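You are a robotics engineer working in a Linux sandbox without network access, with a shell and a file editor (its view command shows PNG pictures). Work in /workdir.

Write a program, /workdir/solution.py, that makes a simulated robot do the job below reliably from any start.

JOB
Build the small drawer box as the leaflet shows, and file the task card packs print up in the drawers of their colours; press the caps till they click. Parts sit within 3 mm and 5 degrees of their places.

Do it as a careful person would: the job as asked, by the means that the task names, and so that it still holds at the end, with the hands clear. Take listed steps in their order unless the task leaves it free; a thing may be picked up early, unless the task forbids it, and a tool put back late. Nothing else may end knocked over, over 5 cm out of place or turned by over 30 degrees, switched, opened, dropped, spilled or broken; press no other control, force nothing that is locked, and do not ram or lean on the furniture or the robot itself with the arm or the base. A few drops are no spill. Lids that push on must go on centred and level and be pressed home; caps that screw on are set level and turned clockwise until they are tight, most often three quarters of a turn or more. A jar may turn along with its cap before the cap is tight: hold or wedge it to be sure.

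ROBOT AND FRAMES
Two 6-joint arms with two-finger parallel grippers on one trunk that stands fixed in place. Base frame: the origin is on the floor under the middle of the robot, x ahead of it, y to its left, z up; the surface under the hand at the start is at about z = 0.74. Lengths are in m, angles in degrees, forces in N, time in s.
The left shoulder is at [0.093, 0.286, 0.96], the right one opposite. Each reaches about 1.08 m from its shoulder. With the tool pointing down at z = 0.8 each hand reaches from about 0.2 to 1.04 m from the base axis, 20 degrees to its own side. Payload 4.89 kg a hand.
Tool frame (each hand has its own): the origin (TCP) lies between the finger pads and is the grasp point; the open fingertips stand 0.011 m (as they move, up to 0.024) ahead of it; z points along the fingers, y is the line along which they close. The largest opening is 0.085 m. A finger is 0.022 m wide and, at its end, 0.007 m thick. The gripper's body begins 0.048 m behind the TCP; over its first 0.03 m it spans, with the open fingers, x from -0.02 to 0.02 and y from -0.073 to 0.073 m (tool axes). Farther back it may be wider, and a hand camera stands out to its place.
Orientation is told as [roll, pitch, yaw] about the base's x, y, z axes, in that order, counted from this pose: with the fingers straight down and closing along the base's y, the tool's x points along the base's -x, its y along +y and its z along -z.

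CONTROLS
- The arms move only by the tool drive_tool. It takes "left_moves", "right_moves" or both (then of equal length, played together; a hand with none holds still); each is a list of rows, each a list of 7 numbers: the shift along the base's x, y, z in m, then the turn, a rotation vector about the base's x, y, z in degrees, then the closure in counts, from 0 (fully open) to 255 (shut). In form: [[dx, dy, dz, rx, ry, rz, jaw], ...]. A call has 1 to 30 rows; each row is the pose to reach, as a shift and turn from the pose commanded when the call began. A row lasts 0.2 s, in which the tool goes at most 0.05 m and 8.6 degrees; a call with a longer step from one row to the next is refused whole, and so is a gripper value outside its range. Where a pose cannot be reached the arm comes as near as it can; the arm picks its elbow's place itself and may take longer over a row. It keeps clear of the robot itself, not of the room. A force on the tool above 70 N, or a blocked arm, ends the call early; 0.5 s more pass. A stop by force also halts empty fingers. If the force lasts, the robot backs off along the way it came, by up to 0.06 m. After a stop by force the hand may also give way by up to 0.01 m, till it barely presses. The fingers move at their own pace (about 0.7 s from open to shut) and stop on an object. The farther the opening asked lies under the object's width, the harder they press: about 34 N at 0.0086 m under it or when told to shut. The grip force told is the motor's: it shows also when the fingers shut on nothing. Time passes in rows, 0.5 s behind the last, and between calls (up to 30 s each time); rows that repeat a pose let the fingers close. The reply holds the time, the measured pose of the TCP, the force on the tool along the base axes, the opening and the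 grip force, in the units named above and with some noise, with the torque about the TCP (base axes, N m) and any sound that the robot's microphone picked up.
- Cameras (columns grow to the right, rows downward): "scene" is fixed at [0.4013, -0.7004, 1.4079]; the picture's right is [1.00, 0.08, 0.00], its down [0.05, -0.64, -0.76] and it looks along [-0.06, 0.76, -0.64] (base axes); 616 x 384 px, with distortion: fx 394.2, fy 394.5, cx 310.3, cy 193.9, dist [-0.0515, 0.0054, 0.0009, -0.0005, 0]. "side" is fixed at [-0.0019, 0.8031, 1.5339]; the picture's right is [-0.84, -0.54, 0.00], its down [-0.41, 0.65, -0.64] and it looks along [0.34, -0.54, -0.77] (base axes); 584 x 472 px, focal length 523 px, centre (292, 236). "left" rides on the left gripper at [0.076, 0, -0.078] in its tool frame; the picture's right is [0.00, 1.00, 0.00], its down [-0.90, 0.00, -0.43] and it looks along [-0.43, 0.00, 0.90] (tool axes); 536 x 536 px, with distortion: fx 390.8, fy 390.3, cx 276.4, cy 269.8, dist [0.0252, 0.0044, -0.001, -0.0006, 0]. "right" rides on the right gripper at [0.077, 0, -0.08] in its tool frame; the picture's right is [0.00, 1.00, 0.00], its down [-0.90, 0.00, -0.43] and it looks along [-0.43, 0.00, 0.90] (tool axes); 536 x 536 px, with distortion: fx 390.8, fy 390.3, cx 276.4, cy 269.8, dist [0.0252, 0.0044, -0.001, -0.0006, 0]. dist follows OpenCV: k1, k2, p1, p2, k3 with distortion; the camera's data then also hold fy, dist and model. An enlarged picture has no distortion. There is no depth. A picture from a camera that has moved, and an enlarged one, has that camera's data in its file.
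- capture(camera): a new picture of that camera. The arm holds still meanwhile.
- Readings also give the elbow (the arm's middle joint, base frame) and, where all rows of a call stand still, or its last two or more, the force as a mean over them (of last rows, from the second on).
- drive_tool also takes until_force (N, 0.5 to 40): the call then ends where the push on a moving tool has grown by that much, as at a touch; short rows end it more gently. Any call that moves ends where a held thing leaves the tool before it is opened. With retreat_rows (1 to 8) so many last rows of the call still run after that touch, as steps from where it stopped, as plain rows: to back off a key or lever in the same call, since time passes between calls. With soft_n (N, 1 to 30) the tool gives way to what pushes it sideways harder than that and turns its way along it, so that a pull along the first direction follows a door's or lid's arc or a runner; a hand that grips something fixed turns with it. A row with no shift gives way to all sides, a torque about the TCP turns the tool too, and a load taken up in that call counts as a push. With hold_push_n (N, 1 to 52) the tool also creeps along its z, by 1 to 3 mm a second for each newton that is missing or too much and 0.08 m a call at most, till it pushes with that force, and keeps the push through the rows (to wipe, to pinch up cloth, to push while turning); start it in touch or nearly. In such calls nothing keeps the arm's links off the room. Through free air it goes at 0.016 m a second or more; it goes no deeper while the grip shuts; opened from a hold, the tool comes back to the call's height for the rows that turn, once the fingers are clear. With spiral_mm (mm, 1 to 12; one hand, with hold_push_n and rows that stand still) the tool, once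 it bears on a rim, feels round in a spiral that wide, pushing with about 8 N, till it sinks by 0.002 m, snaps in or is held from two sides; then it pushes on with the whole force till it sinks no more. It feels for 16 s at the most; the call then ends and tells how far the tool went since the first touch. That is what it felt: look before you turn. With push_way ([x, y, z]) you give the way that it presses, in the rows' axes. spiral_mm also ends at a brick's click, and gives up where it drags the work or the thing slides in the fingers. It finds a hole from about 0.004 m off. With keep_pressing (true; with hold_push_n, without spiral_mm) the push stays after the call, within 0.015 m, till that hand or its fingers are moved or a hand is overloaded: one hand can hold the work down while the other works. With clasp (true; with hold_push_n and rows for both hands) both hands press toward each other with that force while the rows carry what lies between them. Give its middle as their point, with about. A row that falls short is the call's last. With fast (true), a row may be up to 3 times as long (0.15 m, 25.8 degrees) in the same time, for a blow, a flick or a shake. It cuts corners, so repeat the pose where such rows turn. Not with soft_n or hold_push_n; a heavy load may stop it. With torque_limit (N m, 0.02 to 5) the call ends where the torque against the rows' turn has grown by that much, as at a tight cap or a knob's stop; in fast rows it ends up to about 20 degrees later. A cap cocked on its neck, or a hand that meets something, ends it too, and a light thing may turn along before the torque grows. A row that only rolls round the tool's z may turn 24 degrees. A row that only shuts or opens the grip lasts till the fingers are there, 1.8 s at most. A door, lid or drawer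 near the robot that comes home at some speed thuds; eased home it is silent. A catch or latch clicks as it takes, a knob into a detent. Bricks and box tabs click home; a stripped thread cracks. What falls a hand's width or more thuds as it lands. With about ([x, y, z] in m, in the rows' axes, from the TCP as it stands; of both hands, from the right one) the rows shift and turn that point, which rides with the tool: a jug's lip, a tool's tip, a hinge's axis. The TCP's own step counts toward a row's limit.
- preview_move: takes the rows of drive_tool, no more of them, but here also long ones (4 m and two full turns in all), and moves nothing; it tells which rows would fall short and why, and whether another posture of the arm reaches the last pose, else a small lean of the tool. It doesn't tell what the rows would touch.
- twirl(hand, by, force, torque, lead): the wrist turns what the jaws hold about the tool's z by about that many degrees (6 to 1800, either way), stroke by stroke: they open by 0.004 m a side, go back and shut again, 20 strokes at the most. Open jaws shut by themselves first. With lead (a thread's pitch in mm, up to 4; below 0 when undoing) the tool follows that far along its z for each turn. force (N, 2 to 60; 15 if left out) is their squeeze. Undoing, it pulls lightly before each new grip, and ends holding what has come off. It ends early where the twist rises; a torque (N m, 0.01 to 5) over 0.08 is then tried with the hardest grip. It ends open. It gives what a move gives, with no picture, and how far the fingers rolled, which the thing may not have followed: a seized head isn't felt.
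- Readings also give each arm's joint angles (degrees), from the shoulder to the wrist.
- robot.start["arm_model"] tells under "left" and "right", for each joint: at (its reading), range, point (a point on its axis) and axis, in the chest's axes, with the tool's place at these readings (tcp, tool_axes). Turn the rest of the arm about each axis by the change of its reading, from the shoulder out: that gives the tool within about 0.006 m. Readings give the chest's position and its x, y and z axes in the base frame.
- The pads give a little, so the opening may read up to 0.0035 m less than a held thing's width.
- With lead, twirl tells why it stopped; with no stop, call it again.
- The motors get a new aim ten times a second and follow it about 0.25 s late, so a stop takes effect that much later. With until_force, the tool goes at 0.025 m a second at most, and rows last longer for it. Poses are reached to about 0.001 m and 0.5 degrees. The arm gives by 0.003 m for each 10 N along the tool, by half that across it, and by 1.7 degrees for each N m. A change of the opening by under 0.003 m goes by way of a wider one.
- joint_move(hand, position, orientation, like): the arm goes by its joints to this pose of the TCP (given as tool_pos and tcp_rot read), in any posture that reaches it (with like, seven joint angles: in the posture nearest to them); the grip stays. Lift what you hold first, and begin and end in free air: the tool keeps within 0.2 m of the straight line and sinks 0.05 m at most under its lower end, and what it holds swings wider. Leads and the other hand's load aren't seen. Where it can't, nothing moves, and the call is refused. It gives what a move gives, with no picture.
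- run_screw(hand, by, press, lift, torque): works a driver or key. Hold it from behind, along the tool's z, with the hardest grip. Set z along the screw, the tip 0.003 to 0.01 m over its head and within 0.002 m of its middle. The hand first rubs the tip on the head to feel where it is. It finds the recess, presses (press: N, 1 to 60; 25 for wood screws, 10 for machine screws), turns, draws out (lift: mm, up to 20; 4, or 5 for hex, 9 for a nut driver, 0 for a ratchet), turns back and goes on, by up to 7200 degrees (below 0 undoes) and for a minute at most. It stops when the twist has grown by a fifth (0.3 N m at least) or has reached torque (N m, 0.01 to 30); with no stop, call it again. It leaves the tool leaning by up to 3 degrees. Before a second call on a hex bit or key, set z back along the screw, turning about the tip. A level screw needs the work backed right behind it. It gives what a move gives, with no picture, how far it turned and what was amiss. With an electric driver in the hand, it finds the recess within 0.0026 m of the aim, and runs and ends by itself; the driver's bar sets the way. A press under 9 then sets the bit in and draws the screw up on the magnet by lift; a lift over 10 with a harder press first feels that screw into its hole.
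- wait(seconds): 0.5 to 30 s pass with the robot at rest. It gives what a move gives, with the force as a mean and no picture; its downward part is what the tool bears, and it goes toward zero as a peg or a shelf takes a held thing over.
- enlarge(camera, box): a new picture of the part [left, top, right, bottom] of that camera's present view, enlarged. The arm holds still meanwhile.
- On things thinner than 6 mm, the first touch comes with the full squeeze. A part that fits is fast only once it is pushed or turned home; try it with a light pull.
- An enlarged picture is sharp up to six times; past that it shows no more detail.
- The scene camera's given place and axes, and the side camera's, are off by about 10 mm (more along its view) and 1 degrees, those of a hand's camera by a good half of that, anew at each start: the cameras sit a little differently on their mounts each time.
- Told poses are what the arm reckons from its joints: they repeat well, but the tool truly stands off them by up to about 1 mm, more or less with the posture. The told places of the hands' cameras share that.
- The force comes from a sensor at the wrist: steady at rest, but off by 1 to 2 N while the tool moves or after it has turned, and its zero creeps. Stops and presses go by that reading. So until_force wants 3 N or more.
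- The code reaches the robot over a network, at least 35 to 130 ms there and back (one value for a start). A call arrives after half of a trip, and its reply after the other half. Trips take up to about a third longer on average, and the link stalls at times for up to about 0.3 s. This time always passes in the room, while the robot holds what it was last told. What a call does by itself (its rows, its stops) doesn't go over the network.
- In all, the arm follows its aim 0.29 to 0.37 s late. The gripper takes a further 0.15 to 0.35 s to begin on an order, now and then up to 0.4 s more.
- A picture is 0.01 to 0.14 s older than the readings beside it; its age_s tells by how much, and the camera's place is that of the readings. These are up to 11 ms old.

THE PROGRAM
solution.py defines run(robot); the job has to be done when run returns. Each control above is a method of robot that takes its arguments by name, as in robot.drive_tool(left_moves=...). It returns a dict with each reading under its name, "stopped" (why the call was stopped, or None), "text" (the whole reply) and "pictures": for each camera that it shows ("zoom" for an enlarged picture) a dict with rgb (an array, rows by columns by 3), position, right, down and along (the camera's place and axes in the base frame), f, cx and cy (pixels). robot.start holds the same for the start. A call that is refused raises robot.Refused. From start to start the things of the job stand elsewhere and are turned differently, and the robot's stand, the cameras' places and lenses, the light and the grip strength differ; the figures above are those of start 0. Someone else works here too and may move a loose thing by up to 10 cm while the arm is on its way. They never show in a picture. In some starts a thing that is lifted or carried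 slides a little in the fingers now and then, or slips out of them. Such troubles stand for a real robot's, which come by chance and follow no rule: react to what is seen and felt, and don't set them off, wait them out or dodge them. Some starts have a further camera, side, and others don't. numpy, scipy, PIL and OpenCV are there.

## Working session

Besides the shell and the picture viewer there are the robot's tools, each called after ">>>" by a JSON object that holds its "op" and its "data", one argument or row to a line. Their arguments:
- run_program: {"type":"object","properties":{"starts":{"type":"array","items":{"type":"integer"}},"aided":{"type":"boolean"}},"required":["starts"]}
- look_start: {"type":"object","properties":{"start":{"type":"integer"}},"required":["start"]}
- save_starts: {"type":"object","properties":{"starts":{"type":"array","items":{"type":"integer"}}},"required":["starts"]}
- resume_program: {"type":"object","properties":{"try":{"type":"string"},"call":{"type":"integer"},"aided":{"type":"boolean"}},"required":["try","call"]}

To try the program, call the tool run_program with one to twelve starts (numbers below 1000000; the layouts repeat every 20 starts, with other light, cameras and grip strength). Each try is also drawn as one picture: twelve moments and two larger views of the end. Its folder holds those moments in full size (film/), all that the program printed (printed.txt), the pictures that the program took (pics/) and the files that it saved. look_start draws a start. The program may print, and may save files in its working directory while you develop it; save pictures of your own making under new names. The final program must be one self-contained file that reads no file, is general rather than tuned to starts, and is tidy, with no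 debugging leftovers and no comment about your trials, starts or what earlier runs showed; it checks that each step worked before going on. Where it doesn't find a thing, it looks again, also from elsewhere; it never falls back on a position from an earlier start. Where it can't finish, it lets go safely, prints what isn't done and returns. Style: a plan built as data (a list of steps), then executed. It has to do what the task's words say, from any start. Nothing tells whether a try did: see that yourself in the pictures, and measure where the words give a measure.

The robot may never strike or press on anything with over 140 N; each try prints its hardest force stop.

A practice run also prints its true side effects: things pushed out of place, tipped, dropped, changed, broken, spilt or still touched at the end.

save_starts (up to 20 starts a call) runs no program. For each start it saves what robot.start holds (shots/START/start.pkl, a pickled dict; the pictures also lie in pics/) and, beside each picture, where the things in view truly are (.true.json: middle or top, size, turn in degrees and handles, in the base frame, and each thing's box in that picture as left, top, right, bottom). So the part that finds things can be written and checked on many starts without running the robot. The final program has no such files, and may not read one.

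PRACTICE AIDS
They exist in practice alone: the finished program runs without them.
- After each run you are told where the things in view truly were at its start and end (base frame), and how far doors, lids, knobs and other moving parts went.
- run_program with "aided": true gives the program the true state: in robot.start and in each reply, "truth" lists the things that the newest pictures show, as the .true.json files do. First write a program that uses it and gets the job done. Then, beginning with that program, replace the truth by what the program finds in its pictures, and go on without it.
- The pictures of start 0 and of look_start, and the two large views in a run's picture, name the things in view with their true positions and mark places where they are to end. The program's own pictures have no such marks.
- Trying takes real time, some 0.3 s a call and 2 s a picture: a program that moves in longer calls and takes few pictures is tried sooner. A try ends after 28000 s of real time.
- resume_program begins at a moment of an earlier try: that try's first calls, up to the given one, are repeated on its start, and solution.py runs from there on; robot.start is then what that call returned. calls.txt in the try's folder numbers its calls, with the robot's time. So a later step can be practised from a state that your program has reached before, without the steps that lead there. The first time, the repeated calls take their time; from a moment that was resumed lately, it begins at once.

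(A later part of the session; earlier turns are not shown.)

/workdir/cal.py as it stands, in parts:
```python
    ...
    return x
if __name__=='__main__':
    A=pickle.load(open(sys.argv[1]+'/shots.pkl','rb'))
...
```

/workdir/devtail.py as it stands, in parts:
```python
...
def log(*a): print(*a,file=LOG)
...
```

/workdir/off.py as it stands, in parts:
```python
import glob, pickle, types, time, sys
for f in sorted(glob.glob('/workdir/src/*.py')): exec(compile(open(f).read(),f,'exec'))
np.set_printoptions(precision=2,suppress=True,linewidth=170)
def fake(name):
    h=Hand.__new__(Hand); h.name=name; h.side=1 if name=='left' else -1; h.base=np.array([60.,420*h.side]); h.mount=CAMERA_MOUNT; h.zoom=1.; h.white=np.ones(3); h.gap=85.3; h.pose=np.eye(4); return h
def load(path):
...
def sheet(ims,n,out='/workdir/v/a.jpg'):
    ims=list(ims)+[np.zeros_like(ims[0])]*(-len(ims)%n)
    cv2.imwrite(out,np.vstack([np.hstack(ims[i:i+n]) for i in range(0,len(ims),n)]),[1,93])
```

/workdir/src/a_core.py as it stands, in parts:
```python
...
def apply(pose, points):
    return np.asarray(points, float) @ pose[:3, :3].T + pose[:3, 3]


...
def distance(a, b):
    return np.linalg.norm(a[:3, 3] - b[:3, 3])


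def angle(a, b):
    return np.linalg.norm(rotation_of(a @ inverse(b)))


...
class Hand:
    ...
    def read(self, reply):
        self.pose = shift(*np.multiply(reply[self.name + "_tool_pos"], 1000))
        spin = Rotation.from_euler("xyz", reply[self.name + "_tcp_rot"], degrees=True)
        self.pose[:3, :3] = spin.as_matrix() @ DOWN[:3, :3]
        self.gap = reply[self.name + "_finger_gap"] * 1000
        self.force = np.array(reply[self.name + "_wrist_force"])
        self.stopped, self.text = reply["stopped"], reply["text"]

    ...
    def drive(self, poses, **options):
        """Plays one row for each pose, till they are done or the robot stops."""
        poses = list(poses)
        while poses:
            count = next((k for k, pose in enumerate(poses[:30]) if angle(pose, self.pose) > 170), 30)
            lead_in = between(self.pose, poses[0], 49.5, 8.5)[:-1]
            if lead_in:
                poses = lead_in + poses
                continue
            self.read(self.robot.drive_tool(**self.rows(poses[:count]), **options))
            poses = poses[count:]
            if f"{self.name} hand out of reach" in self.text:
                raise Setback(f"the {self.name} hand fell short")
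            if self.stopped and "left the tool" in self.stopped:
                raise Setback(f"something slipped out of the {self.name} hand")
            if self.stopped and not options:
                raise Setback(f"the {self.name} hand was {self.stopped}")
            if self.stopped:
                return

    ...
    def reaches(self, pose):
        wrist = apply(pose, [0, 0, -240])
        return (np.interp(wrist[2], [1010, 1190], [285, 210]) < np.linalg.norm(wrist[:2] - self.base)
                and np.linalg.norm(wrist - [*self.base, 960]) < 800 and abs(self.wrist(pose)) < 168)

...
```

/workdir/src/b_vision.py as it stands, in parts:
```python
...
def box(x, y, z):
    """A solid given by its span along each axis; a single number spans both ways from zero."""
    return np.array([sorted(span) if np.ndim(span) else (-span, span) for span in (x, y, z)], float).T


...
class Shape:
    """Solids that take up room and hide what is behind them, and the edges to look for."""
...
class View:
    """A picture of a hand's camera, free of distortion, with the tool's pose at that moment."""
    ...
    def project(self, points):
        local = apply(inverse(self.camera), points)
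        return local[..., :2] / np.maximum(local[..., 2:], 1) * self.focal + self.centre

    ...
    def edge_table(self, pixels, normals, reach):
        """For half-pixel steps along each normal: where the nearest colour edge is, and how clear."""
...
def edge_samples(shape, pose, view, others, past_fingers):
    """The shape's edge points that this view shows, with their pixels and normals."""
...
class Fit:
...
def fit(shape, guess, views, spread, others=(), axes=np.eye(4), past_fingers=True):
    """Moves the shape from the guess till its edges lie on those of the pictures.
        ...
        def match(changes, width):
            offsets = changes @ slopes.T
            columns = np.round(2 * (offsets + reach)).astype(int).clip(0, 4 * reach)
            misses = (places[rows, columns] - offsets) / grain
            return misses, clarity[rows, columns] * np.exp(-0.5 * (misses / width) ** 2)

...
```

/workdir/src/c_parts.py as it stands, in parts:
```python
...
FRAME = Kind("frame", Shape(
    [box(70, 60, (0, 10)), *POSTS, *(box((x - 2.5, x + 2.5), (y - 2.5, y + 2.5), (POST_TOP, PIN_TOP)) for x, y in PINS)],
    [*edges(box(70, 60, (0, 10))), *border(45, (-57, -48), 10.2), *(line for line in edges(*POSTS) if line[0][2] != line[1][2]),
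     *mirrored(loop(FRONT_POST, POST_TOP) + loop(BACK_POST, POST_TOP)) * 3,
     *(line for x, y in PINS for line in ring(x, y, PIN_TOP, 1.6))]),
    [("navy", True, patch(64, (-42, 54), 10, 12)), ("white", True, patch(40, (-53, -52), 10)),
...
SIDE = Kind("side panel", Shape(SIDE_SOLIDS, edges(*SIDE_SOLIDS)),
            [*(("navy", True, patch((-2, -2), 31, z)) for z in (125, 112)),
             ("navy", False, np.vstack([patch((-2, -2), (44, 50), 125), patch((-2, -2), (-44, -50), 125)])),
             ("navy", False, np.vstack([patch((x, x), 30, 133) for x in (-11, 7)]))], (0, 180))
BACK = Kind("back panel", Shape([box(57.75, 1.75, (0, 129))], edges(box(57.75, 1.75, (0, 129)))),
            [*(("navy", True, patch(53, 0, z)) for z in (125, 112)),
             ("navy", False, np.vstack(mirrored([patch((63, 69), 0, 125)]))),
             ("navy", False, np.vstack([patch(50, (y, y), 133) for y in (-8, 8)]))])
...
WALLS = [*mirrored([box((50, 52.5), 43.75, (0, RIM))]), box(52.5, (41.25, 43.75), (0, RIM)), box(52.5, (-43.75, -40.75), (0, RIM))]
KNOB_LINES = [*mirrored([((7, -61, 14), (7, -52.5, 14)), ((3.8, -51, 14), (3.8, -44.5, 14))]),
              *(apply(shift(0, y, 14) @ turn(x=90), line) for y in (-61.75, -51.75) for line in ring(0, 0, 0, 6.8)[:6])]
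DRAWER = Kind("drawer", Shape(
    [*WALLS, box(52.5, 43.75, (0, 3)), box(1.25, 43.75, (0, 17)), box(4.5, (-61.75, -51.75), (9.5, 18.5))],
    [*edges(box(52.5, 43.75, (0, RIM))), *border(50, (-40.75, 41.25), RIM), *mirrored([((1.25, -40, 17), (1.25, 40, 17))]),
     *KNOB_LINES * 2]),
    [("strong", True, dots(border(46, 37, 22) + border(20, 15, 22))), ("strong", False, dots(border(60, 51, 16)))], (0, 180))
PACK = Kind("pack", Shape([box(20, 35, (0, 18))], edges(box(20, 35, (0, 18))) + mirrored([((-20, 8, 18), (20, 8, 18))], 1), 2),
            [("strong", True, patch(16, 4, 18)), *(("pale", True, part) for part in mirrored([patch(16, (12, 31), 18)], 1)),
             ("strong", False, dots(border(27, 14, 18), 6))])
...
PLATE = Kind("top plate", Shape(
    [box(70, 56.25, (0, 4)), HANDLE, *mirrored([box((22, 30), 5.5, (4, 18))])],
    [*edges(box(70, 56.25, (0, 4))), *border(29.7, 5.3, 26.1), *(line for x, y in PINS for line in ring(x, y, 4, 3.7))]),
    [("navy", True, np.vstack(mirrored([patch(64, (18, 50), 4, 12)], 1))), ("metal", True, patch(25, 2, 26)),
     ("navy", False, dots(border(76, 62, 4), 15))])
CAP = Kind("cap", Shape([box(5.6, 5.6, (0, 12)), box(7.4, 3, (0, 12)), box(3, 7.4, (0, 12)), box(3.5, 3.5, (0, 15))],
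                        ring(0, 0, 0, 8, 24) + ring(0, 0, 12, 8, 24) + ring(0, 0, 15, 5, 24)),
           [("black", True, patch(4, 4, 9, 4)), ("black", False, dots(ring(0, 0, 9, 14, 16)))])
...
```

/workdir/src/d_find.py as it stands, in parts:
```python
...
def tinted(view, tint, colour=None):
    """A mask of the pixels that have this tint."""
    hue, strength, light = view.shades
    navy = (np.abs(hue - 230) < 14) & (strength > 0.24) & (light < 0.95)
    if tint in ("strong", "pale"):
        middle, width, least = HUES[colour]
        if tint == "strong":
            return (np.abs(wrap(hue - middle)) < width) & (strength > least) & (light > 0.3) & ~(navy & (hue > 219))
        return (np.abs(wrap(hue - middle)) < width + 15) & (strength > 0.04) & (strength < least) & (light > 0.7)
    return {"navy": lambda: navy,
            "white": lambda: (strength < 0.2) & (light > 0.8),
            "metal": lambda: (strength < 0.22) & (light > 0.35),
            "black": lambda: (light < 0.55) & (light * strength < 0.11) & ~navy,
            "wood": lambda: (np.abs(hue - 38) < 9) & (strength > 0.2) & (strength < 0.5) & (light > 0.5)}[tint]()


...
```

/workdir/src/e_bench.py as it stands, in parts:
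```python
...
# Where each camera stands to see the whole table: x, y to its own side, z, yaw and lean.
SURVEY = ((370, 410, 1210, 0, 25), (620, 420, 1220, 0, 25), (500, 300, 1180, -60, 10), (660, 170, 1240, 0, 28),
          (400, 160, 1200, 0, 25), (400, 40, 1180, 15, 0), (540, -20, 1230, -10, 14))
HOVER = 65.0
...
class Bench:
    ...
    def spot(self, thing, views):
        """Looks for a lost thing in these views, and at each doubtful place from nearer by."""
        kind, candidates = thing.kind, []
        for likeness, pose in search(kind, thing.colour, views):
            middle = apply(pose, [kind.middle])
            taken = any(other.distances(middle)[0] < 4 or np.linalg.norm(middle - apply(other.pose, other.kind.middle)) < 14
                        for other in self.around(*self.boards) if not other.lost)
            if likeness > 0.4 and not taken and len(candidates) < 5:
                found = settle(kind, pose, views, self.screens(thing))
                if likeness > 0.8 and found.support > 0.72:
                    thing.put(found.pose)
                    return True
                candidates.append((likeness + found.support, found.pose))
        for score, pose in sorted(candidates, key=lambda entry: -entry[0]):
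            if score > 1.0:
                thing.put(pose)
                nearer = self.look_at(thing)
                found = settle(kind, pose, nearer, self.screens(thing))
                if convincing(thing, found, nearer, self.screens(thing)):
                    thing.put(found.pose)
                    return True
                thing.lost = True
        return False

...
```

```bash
            options.append((len(in_lane(bench, site)) - min(flat, 30) / 15 - min(room, 70) / 25 - site[0, 3] / 200, site))
    if not options:
        raise Setback("there is no room to build the box")
    return min(options, key=lambda option: option[0])[1]


def free_places(bench, thing):
    """Level places out of the way where the thing could be laid, the nearest first."""
    lane, reach = fixture("lane", LANE, bench.site), np.linalg.norm(np.abs(thing.kind.bounds[:, :2]).max(axis=0))
    low, high = bench.area[:, 0].min(axis=0), bench.area[:, 0].max(axis=0)
    spots = patch((low[0], high[0]), (low[1], high[1]), TABLE + 10, 12)
    room = np.min([other.distances(spots) - 40 * (other.kind.bounds[1, 2] - other.kind.bounds[0, 2] > 60)
                   for other in (lane, *bench.around(thing, *bench.boards))], axis=0) - reach
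    costs = np.linalg.norm(spots - thing.pose[:3, 3], axis=1) - 15 * room.clip(None, 25)
    places = []
    for spot in spots[room > 6][np.argsort(costs[room > 6])]:
        rim = dots(ring(*spot[:2], TABLE + 3, reach + 6))
        covered = np.any([board.distances(rim) < 0 for board in bench.boards] or [[False]], axis=0)
        near_base = any(np.linalg.norm(spot[:2] - hand.base) < 295 for hand in bench.hands)
        if covered.all() == covered.any() and on_table(bench, rim) and not near_base:
            places += [level(*spot[:2], TABLE + 6 * covered.all(), yaw_of(thing.pose) + yaw) for yaw in (0, 90, 180, 270)]
        if len(places) >= 12:
            break
    return places


def lay_down(bench, hand, goal):
    """Sets the held thing down and looks whether it stands there."""
    thing = hand.load
    bench.travel(hand, holding(hand, raised(goal, 30)))
    bench.check_load(hand, hand.look(thing.hull(10)))
    hand.move(holding(hand, raised(goal, 12)), rest=1)
    hand.move(holding(hand, raised(goal, -1.5)), step=3, until_force=6)
    bench.release(hand)
    hand.move(raised(hand.pose, HOVER), step=25)
    thing.put(goal)
    hand.grip(FULL_GAP)
    if not bench.confirm(thing, [hand.look(thing.hull(12))]):
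        thing.lost = True
        raise Setback(f"the {thing.name} does not lie where it was put")


def carry(bench, thing, goals):
    lay_down(bench, *bench.fetch(thing, goals))


def clear_site(bench):
    if bench.site is None:
        bench.site = choose_site(bench)
    for thing in in_lane(bench, bench.site):
        carry(bench, thing, free_places(bench, thing))


def measure_frame(bench, hand=None):
    frame = bench.frame
    for _ in range(2):
        if not frame.lost and bench.confirm(frame, bench.look_at(frame, hand=hand)):
            frame.put(upright(frame.pose, 70))
            return
        bench.find_again(frame)
    raise Setback("the frame can't be measured")


def stand_frame(bench):
    if bench.frame.lost:
        bench.find_again(bench.frame)
    if distance(bench.frame.pose, bench.site) > 8 or angle(bench.frame.pose, bench.site) > 3:
        carry(bench, bench.frame, [bench.site])
    measure_frame(bench, min(bench.hands, key=lambda hand: np.linalg.norm(hand.base - bench.back.pose[:2, 3])))


def aim(bench, hand, seat, height):
    """Holds the part over its seat, measures both in one picture and gives the seat's pose."""
    frame = bench.frame
    bench.travel(hand, holding(hand, raised(frame.pose @ seat, height)))
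    view = hand.look()
    bench.check_load(hand, view)
    found = fit(FRAME.shape, frame.pose, [view], (1.5, 1.5, 0.5, 0.2, 0.2, 0.7), bench.screens(frame), axes=PLATE_SEAT)
    if found.support < 0.5:
        frame.lost = True
        raise Setback("the frame is not where it was")
    frame.put(upright(found.pose, POST_TOP))
    return frame.pose @ seat


def feel_in(hand, mouth, depth, offsets):
    """Lowers the held part from just over the mouth into it, trying these offsets till it goes in."""
    for offset in offsets:
        place = mouth @ shift(*offset)
        for height in (3.5, 1.5):
            hand.move(holding(hand, raised(place, height)), step=5, until_force=8)
        hand.move(holding(hand, raised(place, -depth)), step=1.2, until_force=4)
        if not hand.stopped:
            return shift(*offset)
        hand.move(raised(hand.pose, 4), rest=0)
    raise Setback(f"the {hand.load.name} does not go in")


def fit_panel(bench, panel, slot):
    slots = [slot @ turn(z=yaw) for yaw in ((0, 180) if panel.kind is BACK else (0,))]
    hand, goal = bench.fetch(panel, [bench.frame.pose @ place for place in slots])
    slot = inverse(bench.frame.pose) @ goal
    goal = aim(bench, hand, slot, PIN_TOP - 10 + 6)
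    offsets = [(0, 0), (0.7, 0), (-0.7, 0), (0, 0.8), (0, -0.8), (1.4, 0), (-1.4, 0)]
    goal = goal @ feel_in(hand, raised(goal, POST_TOP - 10), 5, offsets if panel.kind is SIDE else [o[::-1] for o in offsets])
    hand.move(holding(hand, raised(goal, 4)), step=5, rest=0, until_force=15)
    hand.move(holding(hand, raised(goal, -3)), step=1.5, until_force=6)
    if panel.pose[2, 3] > goal[2, 3] + 2:
        raise Setback(f"the {panel.name} sticks in its grooves")
    bench.release(hand, bench.frame)
    panel.offset = slot
    hand.move(raised(hand.pose, HOVER), step=25)
    check_seated(bench, hand, panel, slot)


def check_seated(bench, hand, thing, seat):
    hand.grip(FULL_GAP)
    if not bench.confirm(thing, [hand.look(thing.hull(12))]) or distance(thing.offset, seat) > 2.5 or angle(thing.offset, seat) > 4:
        raise Setback(f"the {thing.name} does not sit in its place")


def stage_drawer(bench, drawer):
    carry(bench, drawer, [bench.frame.pose @ STAGE])


def file_pack(bench, pack, drawer, pocket):
    drop = RIM - 3 - 10 + 1.5
    hand, goal = bench.fetch(pack, [raised(drawer.pose @ pocket, drop + 12)])
    bench.travel(hand, holding(hand, raised(goal, 15)))
    view = hand.look()
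    bench.check_load(hand, view)
    if not bench.confirm(drawer, [view]):
        drawer.lost = True
        raise Setback(f"the {drawer.name} is not where it was")
    tool = holding(hand, upright(drawer.pose) @ pocket)
    tool = raised(tool, drawer.pose[2, 3] + RIM + 1 - apply(tool, gripper_points(round(hand.gap)))[:, 2].min())
    hand.move(raised(tool, 16), rest=1)
    hand.move(tool, step=4, until_force=5)
    if hand.stopped and distance(hand.pose, tool) > 2:
        raise Setback(f"the {pack.name} meets the drawer's rim")
    bench.release(hand, drawer, 9)
    pack.offset = pocket
    hand.move(raised(hand.pose, HOVER), step=25)
    check_seated(bench, hand, pack, pocket)


def slide_drawer(bench, drawer, shelf):
    hand = bench.choose(drawer, [drawer.pose], KNOB_GRIPS)[0]
    measure_frame(bench, hand)
    goal = bench.frame.pose @ shelf
    hand, _ = bench.fetch(drawer, [goal @ shift(y=-110)], KNOB_GRIPS)
    hand.move(holding(hand, goal @ shift(0, -125, 3)), step=20, rest=0)
    hand.move(holding(hand, goal @ shift(0, -100, 3)), step=15)
    bench.check_load(hand, hand.look())
    for y in (-97, -94):
        hand.move(holding(hand, goal @ shift(0, y, 1)))
    for y in (-80, -45, -10, 0):
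        hand.move(holding(hand, goal @ shift(0, y, 1)), step=4, until_force=6)
        if hand.stopped:
            raise Setback(f"the {drawer.name} catches on the way in")
    hand.move(holding(hand, goal))
    bench.release(hand, bench.frame)
    hand.move(goal @ shift(0, -25, 10) @ inverse(goal) @ hand.pose, step=15, rest=0)
    hand.move(raised(hand.pose, 50), step=25)
    check_seated(bench, hand, drawer, shelf)


def fit_plate(bench):
    plate = bench.plate
    goals = [bench.frame.pose @ PLATE_SEAT @ turn(z=yaw) for yaw in (0, 180)]
    measure_frame(bench, bench.choose(plate, goals, PLATE.grips)[0])
    hand, goal = bench.fetch(plate, [bench.frame.pose @ PLATE_SEAT @ turn(z=yaw) for yaw in (0, 180)])
    seat = inverse(bench.frame.pose) @ goal
    bench.travel(hand, holding(hand, raised(goal, 25)))
    bench.check_load(hand, hand.look())
    goal = goal @ feel_in(hand, raised(goal, PIN_TOP - POST_TOP), 6, [(0, 0), (1.5, 0), (-1.5, 0), (0, 1.5), (0, -1.5)])
    hand.move(holding(hand, raised(goal, -3)), step=2, until_force=8)
    bench.release(hand, bench.frame)
    hand.move(raised(hand.pose, HOVER), step=25)
    check_seated(bench, hand, plate, seat)


def press_cap(bench, cap, seat):
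    hand, goal = bench.fetch(cap, [raised(bench.frame.pose @ seat @ turn(z=yaw), 10) for yaw in range(0, 360, 30)])
    seat = inverse(bench.frame.pose) @ raised(goal, -10)
    goal = aim(bench, hand, seat, 28)
    goal = goal @ feel_in(hand, raised(goal, PIN_TOP - POST_TOP - 4), 4, [(0, 0), (1.2, 0), (-1.2, 0), (0, 1.2), (0, -1.2)])
    hand.move(holding(hand, raised(goal, -12)), step=1.5, until_force=30)
    bench.release(hand, bench.frame)
    cap.offset = seat
    hand.move(raised(hand.pose, HOVER), step=25)
    check_seated(bench, hand, cap, seat)


def clear_hands(bench):
    for hand in sorted(bench.hands, key=lambda hand: hand.pose[2, 3]):
        bench.route(hand, bench.rest_pose(hand))


# ---------------------------------------------------------------- the plan

@dataclass
class Step:
    text: str
    action: object
    arguments: tuple = ()


def make_plan(bench):
    plan = [Step("find the parts", survey),
            Step("clear a place for the box", clear_site),
            Step("stand the frame there", stand_frame),
            Step("slide in the back panel", fit_panel, (bench.back, BACK_SLOT))]
    plan += [Step(f"slide in side panel {k}", fit_panel, pair) for k, pair in enumerate(zip(bench.sides, SIDE_SLOTS), 1)]
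    for colour, shelf in zip(COLOURS, SHELVES):
        drawer = bench.drawers[colour]
        plan.append(Step(f"lay the {colour} drawer before the box", stage_drawer, (drawer,)))
        plan += [Step(f"file {colour} pack {k}", file_pack, (pack, drawer, pocket))
                 for k, (pack, pocket) in enumerate(zip(bench.packs[colour], POCKETS), 1)]
        plan.append(Step(f"slide in the {colour} drawer", slide_drawer, (drawer, shelf)))
    plan.append(Step("set the top plate on the pins", fit_plate))
    plan += [Step(f"press on cap {k}", press_cap, pair) for k, pair in enumerate(zip(bench.caps, CAP_SEATS), 1)]
    return plan + [Step("take the hands away", clear_hands)]


def run(robot):
    bench = Bench(robot)
    for step in make_plan(bench):
        step.action(bench, *step.arguments)
E
python3 - <<'E'
p='/workdir/src/a_core.py'; s=open(p).read()
s=s.replace("from dataclasses","from collections import Counter\nfrom dataclasses")
open(p,'w').write(s)
p='/workdir/src/b_vision.py'; s=open(p).read()
s=s.replace("def fit(shape, guess, views, spread, others=(), past_fingers=True):","def fit(shape, guess, views, spread, others=(), axes=np.eye(4), past_fingers=True):")
s=s.replace('''along and about the shape's own axes.
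    """
''','''along and about the given axes of the shape.
    """
    def placed(change):
        return guess @ axes @ nudge(change * spread) @ inverse(axes)

''')
s=s.replace("guess @ nudge(total * spread)","placed(total)").replace("guess @ nudge((total + 0.01 * axis) * spread)","placed(total + 0.01 * axis)")
open(p,'w').write(s)
p='/workdir/src/d_find.py'; s=open(p).read()
s=s.replace("def settle(kind, guess, views, others):","def settle(kind, guess, views, others, twins=None):").replace("for yaw in kind.twins)","for yaw in twins or kind.twins)").replace("if kind is PACK and views and title_lead","if kind is PACK and views and not twins and title_lead")
s+='''

def agreement(thing, pose, views, others):
    """The share of the thing's visible pattern that has the right tint."""
    hits = []
    for view, (tint, there, points) in itertools.product(views, thing.kind.pattern):
        if there:
            points = apply(pose, points)
            pixels = np.round(view.project(points)).astype(int).clip(0, view.size - 1)
            seen = view.open_area()[pixels[:, 1], pixels[:, 0]] > 0
            for shape, place in others:
                seen &= ~shape.hides(place, view.eye, points)
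            hits += list(tinted(view, tint, thing.colour)[pixels[seen, 1], pixels[seen, 0]])
    return np.mean(hits) if len(hits) > 5 else 1.0


def convincing(thing, found, views, others):
    return found.support > 0.55 and agreement(thing, found.pose, views, others) > 0.6
'''
open(p,'w').write(s)
E
cat > devtail.py <<'E'


# ======== development only
import pickle, time, traceback, os, sys
np.set_printoptions(precision=1,suppress=True,linewidth=170)
def vec(T): return np.r_[T[:3,3],rotation_of(T)]
LOG=open('log.txt','w',buffering=1)
def log(*a): print(*a,file=LOG)
os.makedirs('v',exist_ok=True)
_n=[0]; _truth=[None]; _calls=[0]
_vi=View.__init__
def _init(self,hand,picture):
    _vi(self,hand,picture); self.n=-1
    if 'position' in picture:
        self.n=_n[0]; _n[0]+=1
        pic={k:v for k,v in picture.items() if k!='rgb'}; pic['png']=cv2.imencode('.jpg',np.asarray(picture['rgb']),[1,98,cv2.IMWRITE_JPEG_SAMPLING_FACTOR,cv2.IMWRITE_JPEG_SAMPLING_FACTOR_444])[1]
        pickle.dump(dict(hand=hand.name,pose=hand.pose,gap=hand.gap,picture=pic,truth=_truth[0]),open(f'v/{self.n}.pkl','wb'))
View.__init__=_init
_fit=fit; _k=[0]
KINDS={'frame':FRAME,'side':SIDE,'back':BACK,'drawer':DRAWER,'pack':PACK,'plate':PLATE,'cap':CAP}
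def _name(shape): return next((n for n,k in KINDS.items() if k.shape is shape),None)
def fit(shape,guess,views,spread,others=(),**kw):
    r=_fit(shape,guess,views,spread,others,**kw); nm=_name(shape)
    if views and views[0].n>=0:
        _k[0]+=1
        pickle.dump(dict(name=nm or vars(shape),guess=guess,views=[v.n for v in views],spread=spread,kw=kw,others=[(s.solids,p) for s,p in others],pose=r.pose),open(f'v/f{_k[0]}.pkl','wb'))
        pickle.dump({h.name:(h.mount,h.white) for h in _B[0].hands},open('v/hands.pkl','wb'))
        f=sys._getframe(1)
        while f.f_code.co_name in ('<genexpr>','settle','confirm','<listcomp>'): f=f.f_back
        log(f'  fit{_k[0]} {f.f_code.co_name} {nm} v{[v.n for v in views]} s={r.support:.2f} n={sum(len(m[1]) for m in r.matches)} d={vec(inverse(guess)@r.pose)} at {r.pose[:3,3]}')
    return r
_ag=agreement
def agreement(*a):
    r=_ag(*a); log(f'    agree {r:.2f}'); return r
class Spy:
    def __init__(s,r): s.r=r; s.start=r.start; s.Refused=r.Refused
    def __getattr__(s,n):
        def call(**kw):
            _calls[0]+=1
            r=getattr(s.r,n)(**kw); _truth[0]=r.get('truth',_truth[0])
            if n=='drive_tool':
                h='left' if 'left_moves' in kw else 'right'; o={k:v for k,v in kw.items() if 'moves' not in k}
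                f=sys._getframe(1)
                while f.f_code.co_name in ('drive','move','grip'): f=f.f_back
                extra={k:v for k,v in r.items() if 'sound' in k or 'hear' in k}
                log(f"    #{_calls[0]} {f.f_code.co_name} {h[0]} {np.array(r[h+'_tool_pos'])*1000} F{np.array(r[h+'_wrist_force'])} g{r[h+'_finger_gap']*1000:.1f}",o or '',(r['stopped'] or '')[:90],extra or '',[l for l in r['text'].split('\n') if any(w in l for w in ('click','thud','sound'))] or '')
            return r
        return call
_B=[None]; _mp=make_plan; _run=run
def make_plan(bench):
    _B[0]=bench; plan=_mp(bench); t0=time.time()
    def wrapped(step):
        def action(*a):
            log(f'STEP {step.text} t={time.time()-t0:.0f} cpu={time.process_time():.0f} call={_calls[0]}')
            try: return step.action(*a)
            except Exception as e:
                log('  FAIL',step.text,':',repr(e),[f'{f.name}:{f.lineno}' for f in traceback.extract_tb(e.__traceback__)[1:]]); raise
        return Step(step.text,action,step.arguments)
    return [wrapped(s) for s in plan if not any(w in s.text for w in SKIP)]
def run(robot):
    t0=time.time()
    try: _run(Spy(robot))
    except Exception: print(traceback.format_exc()[-600:])
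    log(f'END t={time.time()-t0:.0f} cpu={time.process_time():.0f} pics={_n[0]}')
E
cat > build.sh <<'E'
#!/bin/bash
# usage: build.sh final | build.sh dev "skip1,skip2"
cd /workdir; cat src/*.py > solution.py
if [ "$1" != final ]; then cat devtail.py >> solution.py; echo "SKIP=[w for w in '$2'.split(',') if w]" >> solution.py; [ -f extra.py ] && cat extra.py >> solution.py; fi
python3 -m py_compile solution.py && wc -l solution.py
E
chmod +x build.sh; ./build.sh dev "yellow,pink,blue"; df -h /workdir | tail -1
```

```text
1422 solution.py
/dev/vda        252G  1.9G   80G   3% /
```

>>> {"op": "run_program", "data": {
  "starts": [0],
  "aided": true
}}

```text
start 0: the program ran to its end; ended at 50 s after 23 calls; force stops 0; side effects: none; picture: runs/010_start0/film.png
truly, at the start (base frame, m): drawer box frame middle [0.466, 0.11, 0.818], turned -79.0 degrees; side panel middle [0.485, -0.024, 0.81], turned -90.0 degrees; side panel middle [0.485, -0.104, 0.81], turned -90.0 degrees; back panel middle [0.485, -0.062, 0.81], turned -90.0 degrees; green card drawer middle [0.459, 0.341, 0.76], turned -52.0 degrees; green task card pack middle [0.36, -0.317, 0.752], turned -93.0 degrees; green task card pack middle [0.317, -0.106, 0.755], turned -67.0 degrees; yellow card drawer middle [0.26, 0.545, 0.76], turned 12.0 degrees; yellow task card pack middle [0.275, -0.031, 0.755], turned -92.0 degrees; yellow task card pack middle [0.37, -0.259, 0.755], turned -88.0 degrees; pink card drawer middle [0.416, 0.48, 0.76], turned -90.0 degrees; pink task card pack middle [0.248, -0.242, 0.755], turned -159.0 degrees; pink task card pack middle [0.295, 0.045, 0.752], turned 127.0 degrees; blue card drawer middle [0.289, 0.359, 0.76], turned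 86.0 degrees; blue task card pack middle [0.243, 0.19, 0.749], turned 143.0 degrees; blue task card pack middle [0.37, -0.183, 0.755], turned -88.0 degrees
truly, at the end (base frame, m): drawer box frame middle [0.466, 0.11, 0.818], turned -79.0 degrees; side panel middle [0.485, -0.024, 0.81], turned -90.0 degrees; side panel middle [0.485, -0.104, 0.81], turned -90.0 degrees; back panel middle [0.485, -0.062, 0.81], turned -90.0 degrees; green card drawer middle [0.459, 0.341, 0.76], turned -52.0 degrees; green task card pack middle [0.36, -0.317, 0.752], turned -93.0 degrees; green task card pack middle [0.317, -0.106, 0.755], turned -67.0 degrees; yellow card drawer middle [0.26, 0.545, 0.76], turned 12.0 degrees; yellow task card pack middle [0.275, -0.031, 0.755], turned -92.0 degrees; yellow task card pack middle [0.37, -0.259, 0.755], turned -88.0 degrees; pink card drawer middle [0.416, 0.48, 0.76], turned -90.0 degrees; pink task card pack middle [0.248, -0.242, 0.755], turned -159.0 degrees; pink task card pack middle [0.295, 0.045, 0.752], turned 127.0 degrees; blue card drawer middle [0.289, 0.359, 0.76], turned 86.0 degrees; blue task card pack middle [0.243, 0.19, 0.749], turned 143.0 degrees; blue task card pack middle [0.37, -0.183, 0.755], turned -88.0 degrees
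)
  File "solution.py", line 978, in overview
    self.travel(hand, pose)
    ~~~~~~~~~~~^^^^^^^^^^^^
  File "solution.py", line 895, in travel
    self.route(hand, goal)
    ~~~~~~~~~~^^^^^^^^^^^^
  File "solution.py", line 912, in route
    hand.drive([*between(hand.pose, start, 40, 8), start, *way, end, *between(end, goal, 40, 8), goal, goal])
    ~~~~~~~~~~^^^^^^^^^^^^^^^^^^^^^^^^^^^^^^^^^^^^^^^^^^^^^^^^^^^^^^^^^^^^^^^^^^^^^^^^^^^^^^^^^^^^^^^^^^^^^^^
  File "solution.py", line 158, in drive
    raise Setback(f"the {self.name} hand fell short")
<run_path>.Setback: the right hand fell short
```

```bash
cd /workdir; cat runs/010_start0/log.txt | cut -c1-200; tail -n 3 runs/010_start0/calls.txt | cut -c1-600; ls runs/010_start0; grep -n "def run" -A25 runs/008_start0/*.py | tail -n 25
```

```text
STEP find the parts t=0 cpu=1 call=0
    #1 route r [ 329.8 -619.9 1080. ] F[0.1 0.1 0.4] g85.3    
    #2 route l [ 406.   450.  1105.1] F[0.6 0.9 0.1] g85.3    
    #4 route l [ 655.7  460.  1114.6] F[0.5 0.6 0.5] g85.3    
    #6 route l [ 531.2  286.4 1088.1] F[ 2.1 -0.1 -0.6] g85.3    
    #8 route l [ 690.7  210.  1133.1] F[0.6 1.6 0.2] g85.3    
    #10 route l [ 435.3  200.2 1095.2] F[1.  1.1 0. ] g85.3    
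    #12 route l [ 475.    99.5 1100. ] F[-0.4  0.6  0. ] g85.3    
    #14 route l [ 594.3   10.5 1133.1] F[ 1.3  0.4 -0.1] g85.3    
    #16 route l [ 330.3  619.8 1080.2] F[0.5 0.3 0. ] g85.3    
    #17 route r [ 406.  -369.7 1105. ] F[ 0.8 -0.3 -0.1] g85.3    
    #19 route r [ 656.3 -380.1 1114.2] F[ 1.1 -0.3 -0.2] g85.3    
    #21 route r [ 530.5 -206.7 1089. ] F[-1.4 -0.6 -2.1] g85.3    
    #23 route r [ 686.1 -132.5 1132.1] F[ 0.9  0.  -0.6] g85.3    
  FAIL find the parts : Setback('the right hand fell short') ['survey:1091', 'overview:978', 'travel:895', 'route:912', 'drive:158']
END t=64 cpu=4 pics=10
21 46.3 s drive_tool
22 46.4 s capture
23 49.8 s drive_tool
calls.txt
film
film.png
log.txt
pics
printed.txt
solution.py
v
178:def run(robot):
179-    hands=[Hand(robot,'left'),Hand(robot,'right')]
180-    out=[]
181-    def park(h):
182-        h.read(robot.wait(seconds=0.5)); p=tool_pose(330,620*h.side,1080); h.drive(h.swing(h.pose,p))
183-    park(hands[1])
184-    for h in hands:
185-        for x,y,z,yaw,lean in SURVEY:
186-            p=tool_pose(x,y*h.side+40,z,yaw*h.side,lean)@shift(-77,0,80)
187-            h.drive(h.swing(h.pose,p)+[p]*3)
188-            r=robot.capture(camera=h.name)
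189-            out.append(dict(hand=h.name,pose=h.pose,gap=h.gap,picture=r['pictures'][h.name],truth=r.get('truth')))
190-        park(h)
191-    out[-1]['final']=robot.capture(camera='scene').get('truth')
192-    pickle.dump(out,open('views.pkl','wb'))
```

```bash
cd /workdir; python3 - <<'E'
p='/workdir/src/a_core.py'; s=open(p).read()
s=s.replace("[*self.base, 960]) < 800","[*self.base, 960]) < 855")
s=s.replace('''            poses = poses[count:]
            if f"{self.name} hand out of reach" in self.text:
''','''            last, poses = poses[:count][-1], poses[count:]
            if f"{self.name} hand out of reach" in self.text and (distance(last, self.pose) > 8 or angle(last, self.pose) > 3):
''')
open(p,'w').write(s)
p='/workdir/src/e_bench.py'; s=open(p).read()
s=s.replace("(660, 170, 1240, 0, 28)","(640, 190, 1230, 0, 28)").replace("(540, -20, 1230, -10, 14)","(520, 20, 1210, -10, 12)")
open(p,'w').write(s)
E
cat > sf.py <<'E'
# sf.py RUN fit numbers... : draws fits ; vN draws plain view
exec(open('/workdir/off.py').read())
KINDS={'frame':FRAME,'side':SIDE,'back':BACK,'drawer':DRAWER,'pack':PACK,'plate':PLATE,'cap':CAP}
def rundir(r): return sorted(glob.glob(f'/workdir/runs/{r}*'))[-1] if not r.startswith('s') else sorted(glob.glob(f'/workdir/runs/*_start{r[1:]}'))[-1]
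def getview(R,n):
    d=pickle.load(open(f'{R}/v/{n}.pkl','rb')); h=fake(d['hand']); h.pose,h.gap=d['pose'],d['gap']
    try: h.mount,h.white=pickle.load(open(f'{R}/v/hands.pkl','rb'))[h.name]
    except FileNotFoundError: pass
    v=View(h,dict(d['picture'],rgb=cv2.imdecode(d['picture']['png'],1))); v.truth=d['truth']; v.n=n; return v
def getfit(R,k):
    f=pickle.load(open(f'{R}/v/f{k}.pkl','rb')); f['views']=[getview(R,n) for n in f['views']]
    if isinstance(f['name'],str): f['shape']=KINDS[f['name']].shape
    else: f['shape']=Shape([],[]); f['shape'].__dict__.update(f['name'])
    f['others']=[(Shape(s,[]),p) for s,p in f['others']]; return f
def refit(f,**kw): return fit(f['shape'],f['guess'],f['views'],kw.get('spread',f['spread']),f['others'],**f['kw'])
def show(v,f=None,pose=None,S=536,label=''):
    sc=S/536; im=cv2.resize((255*(v.rgb/255)**.7).astype('u1')[:,:,::-1],(S,S),interpolation=cv2.INTER_CUBIC if sc>=1 else cv2.INTER_AREA)
    if f:
        _,px,nn=edge_samples(f['shape'],f['pose'] if pose is None else pose,v,f['others'],True)
        if len(px):
            off=np.abs(v.edge_table(px,nn,5)[0][:,10])
            for p,o in zip(px,off): cv2.circle(im,tuple(int(round(x*16)) for x in (p+.5)*sc-.5),14,(0,255,0) if o<1.2 else (0,0,255),-1,16,4)
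    cv2.putText(im,f'{label} v{v.n}',(4,16),0,.5,(0,255,255),1,16); return im
if __name__=='__main__':
    import os
    R=rundir(sys.argv[1]); ims=[]; S=int(os.environ.get('S',500))
    for a in sys.argv[2:]:
        if a[0]=='v': ims.append(show(getview(R,int(a[1:])),S=S))
        else: f=getfit(R,int(a)); ims+=[show(v,f,S=S,label='f'+a) for v in f['views']]
    sheet(ims,min(len(ims),1610//S))
E
./build.sh dev "yellow,pink,blue"
```

```text
1422 solution.py
```

>>> {"op": "run_program", "data": {
  "starts": [0],
  "aided": true
}}

```text
start 0: the program ran to its end; ended at 112 s after 61 calls; force stops 0; side effects: none; picture: runs/011_start0/film.png
truly, at the start (base frame, m): drawer box frame middle [0.466, 0.11, 0.818], turned -79.0 degrees; side panel middle [0.485, -0.024, 0.81], turned -90.0 degrees; side panel middle [0.485, -0.104, 0.81], turned -90.0 degrees; back panel middle [0.485, -0.062, 0.81], turned -90.0 degrees; green card drawer middle [0.459, 0.341, 0.76], turned -52.0 degrees; green task card pack middle [0.36, -0.317, 0.752], turned -93.0 degrees; green task card pack middle [0.317, -0.106, 0.755], turned -67.0 degrees; yellow card drawer middle [0.26, 0.545, 0.76], turned 12.0 degrees; yellow task card pack middle [0.275, -0.031, 0.755], turned -92.0 degrees; yellow task card pack middle [0.37, -0.259, 0.755], turned -88.0 degrees; pink card drawer middle [0.416, 0.48, 0.76], turned -90.0 degrees; pink task card pack middle [0.248, -0.242, 0.755], turned -159.0 degrees; pink task card pack middle [0.295, 0.045, 0.752], turned 127.0 degrees; blue card drawer middle [0.289, 0.359, 0.76], turned 86.0 degrees; blue task card pack middle [0.243, 0.19, 0.749], turned 143.0 degrees; blue task card pack middle [0.37,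 -0.183, 0.755], turned -88.0 degrees
truly, at the end (base frame, m): drawer box frame middle [0.466, 0.11, 0.818], turned -79.0 degrees; side panel middle [0.485, -0.024, 0.81], turned -90.0 degrees; side panel middle [0.485, -0.104, 0.81], turned -90.0 degrees; back panel middle [0.485, -0.062, 0.81], turned -90.0 degrees; green card drawer middle [0.459, 0.341, 0.76], turned -52.0 degrees; green task card pack middle [0.36, -0.317, 0.752], turned -93.0 degrees; green task card pack middle [0.317, -0.106, 0.755], turned -67.0 degrees; yellow card drawer middle [0.26, 0.545, 0.76], turned 12.0 degrees; yellow task card pack middle [0.275, -0.031, 0.755], turned -92.0 degrees; yellow task card pack middle [0.37, -0.259, 0.755], turned -88.0 degrees; pink card drawer middle [0.416, 0.48, 0.76], turned -90.0 degrees; pink task card pack middle [0.248, -0.242, 0.755], turned -159.0 degrees; pink task card pack middle [0.295, 0.045, 0.752], turned 127.0 degrees; blue card drawer middle [0.289, 0.359, 0.76], turned 86.0 degrees; blue task card pack middle [0.243, 0.19, 0.749], turned 143.0 degrees; blue task card pack middle [0.37, -0.183, 0.755], turned -88.0 degrees
Traceback (most recent call last):
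  File "solution.py", line 1419, in run
    try: _run(Spy(robot))
         ~~~~^^^^^^^^^^^^
  File "solution.py", line 1357, in run
    step.action(bench, *step.arguments)
    ~~~~~~~~~~~^^^^^^^^^^^^^^^^^^^^^^^^
  File "solution.py", line 1412, in action
    try: return step.action(*a)
                ~~~~~~~~~~~^^^^
  File "solution.py", line 1103, in survey
    raise Setback(f"the {thing.name} is not to be seen")
<run_path>.Setback: the green drawer is not to be seen
```

```bash
cd /workdir; grep -v " route " runs/011_start0/log.txt | cut -c1-170 | tail -n 90
```

```text
STEP find the parts t=0 cpu=1 call=0
  fit1 spot plate v[9, 10, 11, 8] s=0.97 n=1166 d=[-0.8 -0.7  3.   0.1 -0.2  0.3] at [ 522. -206.  746.]
  fit2 spot frame v[5, 13, 3, 6] s=0.83 n=3082 d=[-0.1 -0.  -3.3 -0.3 -0.   2. ] at [464.7 110.4 739.7]
  fit3 spot back v[11, 13, 12, 6] s=0.92 n=748 d=[ 0.1 -2.9  2.5 -1.3  0.1  0.1] at [484.9 -60.8 745.5]
  fit4 spot back v[11, 13, 10, 12] s=0.44 n=374 d=[ 1.4  3.4  2.4  0.5 -0.1  1.9] at [504.6 -99.2 745.4]
  fit5 spot back v[13, 6, 12, 11] s=0.52 n=402 d=[-2.8 -0.  -3.3 -0.2  0.3  1.3] at [503.9 -20.8 739.7]
  fit6 spot back v[12, 13, 6, 11] s=0.46 n=351 d=[-3.  -0.7  1.8 -0.1 -0.1  0.4] at [465.5 -20.6 744.8]
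  fit7 spot back v[14, 15] s=0.88 n=370 d=[ 0.2 -0.9  0.6 -0.3 -0.2 -0.3] at [484.7 -59.9 746.1]
    agree 1.00
  fit8 spot side v[13, 6, 12, 17] s=0.44 n=667 d=[ 4.9  2.4 -2.3  0.6 -0.2  1.4] at [486.1 -28.  740.7]
  fit9 spot side v[13, 6, 12, 17] s=0.80 n=741 d=[ 2.5 -1.1  1.4 -0.1  0.1  1.9] at [485.1 -20.5 744.4]
  fit10 spot side v[11, 13, 12, 10] s=0.73 n=1016 d=[-0.6  3.2  3.3  0.   0.2 -0.5] at [ 484.8 -100.6  746.3]
  fit11 spot side v[11, 13, 12, 10] s=0.39 n=618 d=[ 1.1 -3.   3.   0.  -0.3 -0.4] at [ 485. -101.  746.]
  fit12 spot side v[6, 13, 3, 5] s=0.33 n=525 d=[ 6.   2.7  0.6 -1.2  0.2  2. ] at [582.5  96.1 743.6]
  fit13 spot side v[6, 13, 3, 5] s=0.26 n=310 d=[ 0.7  1.  -0.2  1.6 -1.9  1.5] at [575.5  93.1 742.8]
  fit14 spot side v[6, 13, 12, 5] s=0.34 n=361 d=[ 4.3  0.3  3.6 -0.1  2.6 -1.5] at [479.9  43.1 746.6]
  fit15 spot side v[6, 13, 12, 5] s=0.56 n=510 d=[ 4.6 -0.7 -9.3  0.5 -2.5 -1.7] at [478.1  51.8 733.7]
  fit16 spot side v[18, 19] s=0.74 n=573 d=[ 0.6 -0.   1.1  0.1 -0.2 -0.3] at [485.1 -19.9 745.5]
  fit17 spot side v[18, 19] s=0.47 n=332 d=[-1.6 -1.4  1.3 -0.7  0.7  0.2] at [483.7 -18.9 745.7]
    agree 1.00
  fit18 spot side v[11, 13, 12, 10] s=0.73 n=1016 d=[-0.6  3.2  3.3  0.   0.2 -0.5] at [ 484.8 -100.6  746.3]
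  fit19 spot side v[11, 13, 12, 10] s=0.39 n=618 d=[ 1.1 -3.   3.   0.  -0.3 -0.4] at [ 485. -101.  746.]
  fit20 spot side v[6, 13, 3, 5] s=0.33 n=525 d=[ 6.   2.7  0.6 -1.2  0.2  2. ] at [582.5  96.1 743.6]
  fit21 spot side v[6, 13, 3, 5] s=0.26 n=310 d=[ 0.7  1.  -0.2  1.6 -1.9  1.5] at [575.5  93.1 742.8]
  fit22 spot side v[6, 13, 12, 5] s=0.34 n=361 d=[ 4.3  0.3  3.6 -0.1  2.6 -1.5] at [479.9  43.1 746.6]
  fit23 spot side v[6, 13, 12, 5] s=0.56 n=510 d=[ 4.6 -0.7 -9.3  0.5 -2.5 -1.7] at [478.1  51.8 733.7]
  fit24 spot side v[21, 20] s=0.74 n=546 d=[ 0.2 -0.1 -0.4 -0.2  0.  -0.1] at [ 485.  -100.4  745.9]
  fit25 spot side v[21, 20] s=0.48 n=310 d=[ 2.5  2.2 -0.4  0.8 -1.  -0.1] at [ 487.  -103.1  745.9]
    agree 1.00
  fit26 spot drawer v[2, 1, 3, 4] s=0.84 n=1277 d=[ 3.9  2.9  1.7 -0.6 -0.3 -0.4] at [465.4 345.8 744.7]
  fit27 spot drawer v[2, 1, 3, 4] s=0.78 n=1106 d=[-4.1 -3.1  1.5  0.7  0.7 -0.4] at [465.7 345.8 744.5]
  fit28 spot drawer v[22, 23] s=0.84 n=645 d=[-0.1  0.1  1.1  0.2  0.6 -0.1] at [465.4 346.  745.8]
  fit29 spot drawer v[22, 23] s=0.78 n=597 d=[ 0.2 -0.3  1.  -0.2 -0.8 -0.1] at [465.5 346.1 745.7]
    agree 0.49
  FAIL find the parts : Setback('the green drawer is not to be seen') ['survey:1103']
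END t=164 cpu=22 pics=24
```

```bash
cd /workdir; python3 sf.py 011 28 24 7; cat > m4.py <<'E'
__name__='x'; exec(open('sf.py').read())
R=rundir('011'); f=getfit(R,28); v=f['views'][0]; print(v.hand.white)
px=v.project(apply(f['pose'],DRAWER.pattern[0][2])).astype(int)
for ch in v.shades: print(ch[px[:,1],px[:,0]][::2])
E
python3 m4.py
```

```text
[172.94 174.66 177.07]
[113.99 126.82 126.6  129.42 127.92 129.86 127.83 126.98 123.09 124.09 127.58 120.84 125.25 127.56 125.07 122.86 126.97 125.13 126.57 125.5  129.95 128.11 126.54]
[0.7  0.66 0.69 0.67 0.55 0.43 0.4  0.43 0.69 0.7  0.54 0.72 0.64 0.74 0.88 0.82 0.56 0.55 0.56 0.55 0.62 0.57 0.59]
[0.08 0.12 0.11 0.05 0.18 0.44 0.64 0.57 0.09 0.13 0.23 0.15 0.18 0.17 0.11 0.13 0.34 0.3  0.22 0.36 0.17 0.31 0.29]
```

View /workdir/v/a.jpg

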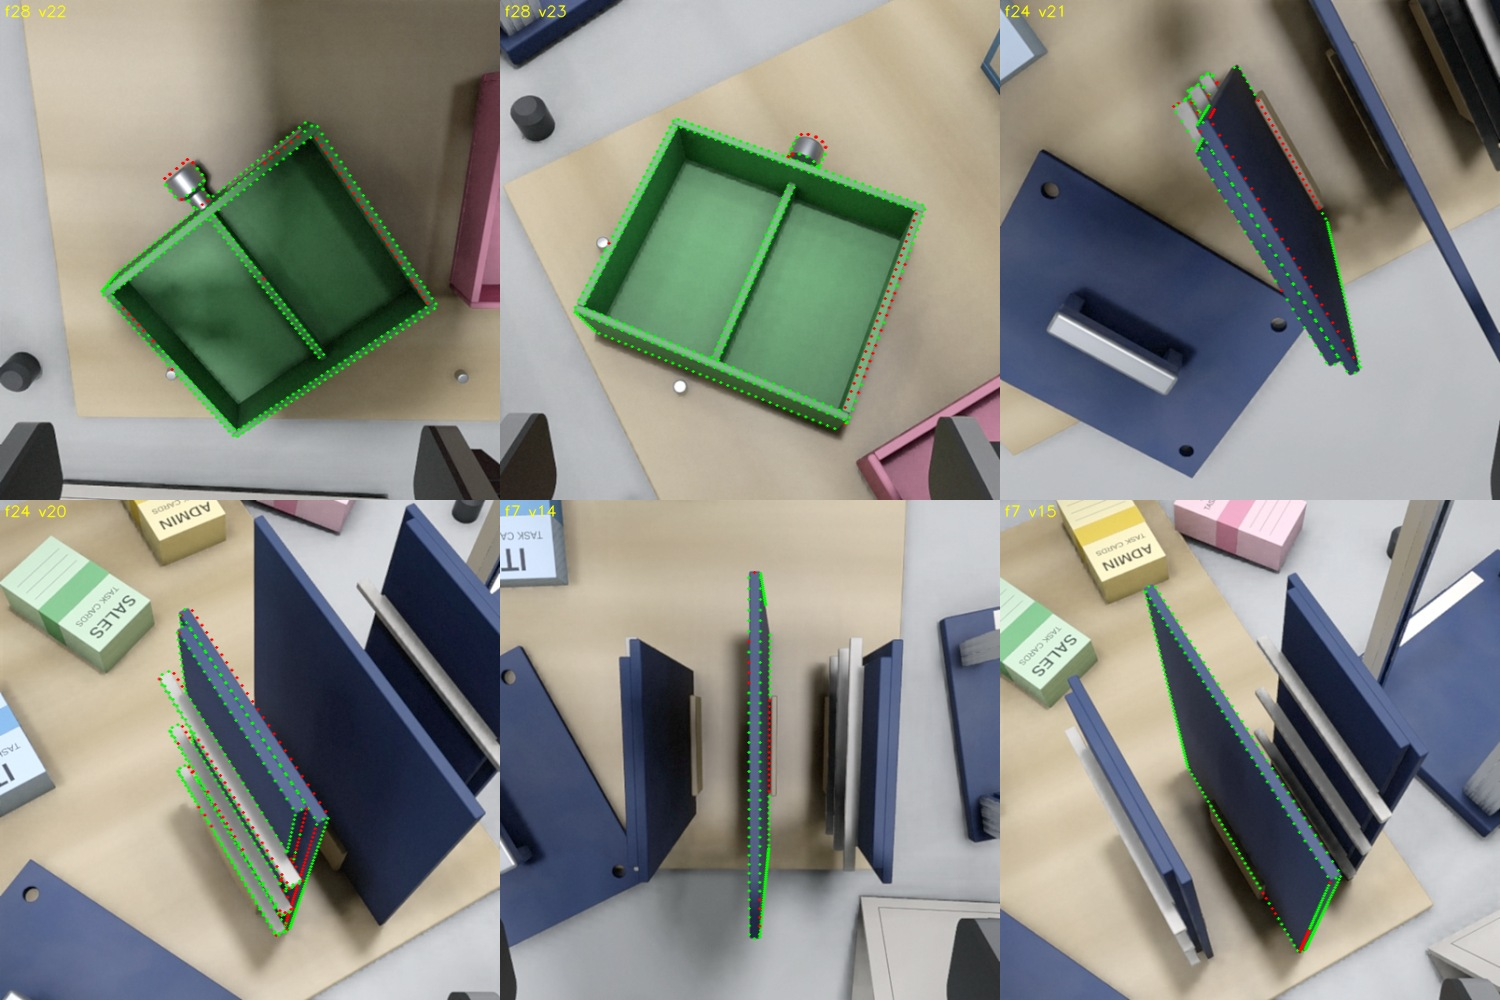

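```bash
cd /workdir; cat > ed.py <<'E'
import glob
def sub(old,new,count=1):
    hits=[p for p in glob.glob('/workdir/src/*.py') if old in open(p).read()]
    assert len(hits)>=1,('missing',old)
    if count==1: assert len(hits)==1 and open(hits[0]).read().count(old)==1,('ambiguous',old)
    for p in hits: s=open(p).read(); open(p,'w').write(s.replace(old,new))
def redef(name,new):
    "replace a top-level function or a method by name"
    import re
    for p in glob.glob('/workdir/src/*.py'):
        L=open(p).read().split('\n')
        for i,l in enumerate(L):
            m=re.match(r'( *)def '+name+r'\(',l)
            if m:
                ind=len(m.group(1)); j=i+1
                while j<len(L) and (not L[j].strip() or len(L[j])-len(L[j].lstrip())>ind): j+=1
                if new.strip():
                    while not L[j-1].strip(): j-=1
                open(p,'w').write('\n'.join(L[:i]+(new.strip('\n').split('\n') if new.strip() else [])+L[j:])); return
    raise KeyError(name)
E
python3 - <<'E'
from ed import *
sub("(light > 0.3) & ~(navy","(light > 0.06) & ~(navy")
sub("((7, -61, 14), (7, -52.5, 14))","((7, -58, 14), (7, -52.5, 14))")
sub("for y in (-61.75, -51.75) for","for y in (-59, -51.75) for")
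sub("box(4.5, (-61.75, -51.75)","box(4.5, (-60, -51.75)")
sub("if likeness > 0.8 and found.support > 0.72:","if likeness > (0.85 if kind is CAP else 0.6) and found.support > 0.72:")
E
./build.sh dev "yellow,pink,blue"; cat > lg.sh <<'E'
#!/bin/bash
# lg.sh START "from step text" [max lines]
f=$(ls -d /workdir/runs/*_start$1 | tail -1)/log.txt
sed -n "/STEP.*$2/,\$p" $f | sed -E 's/  +/ /g; s/\[ /[/g; s/ \]/]/g; s/\{.until_force.: ([0-9]+)\}/uf\1/; s/stopped in row [0-9]+ \([a-z]+ hand\): /STOP /' | cut -c1-170 | head -n ${3:-150}
E
chmod +x lg.sh
```

```text
1422 solution.py
```

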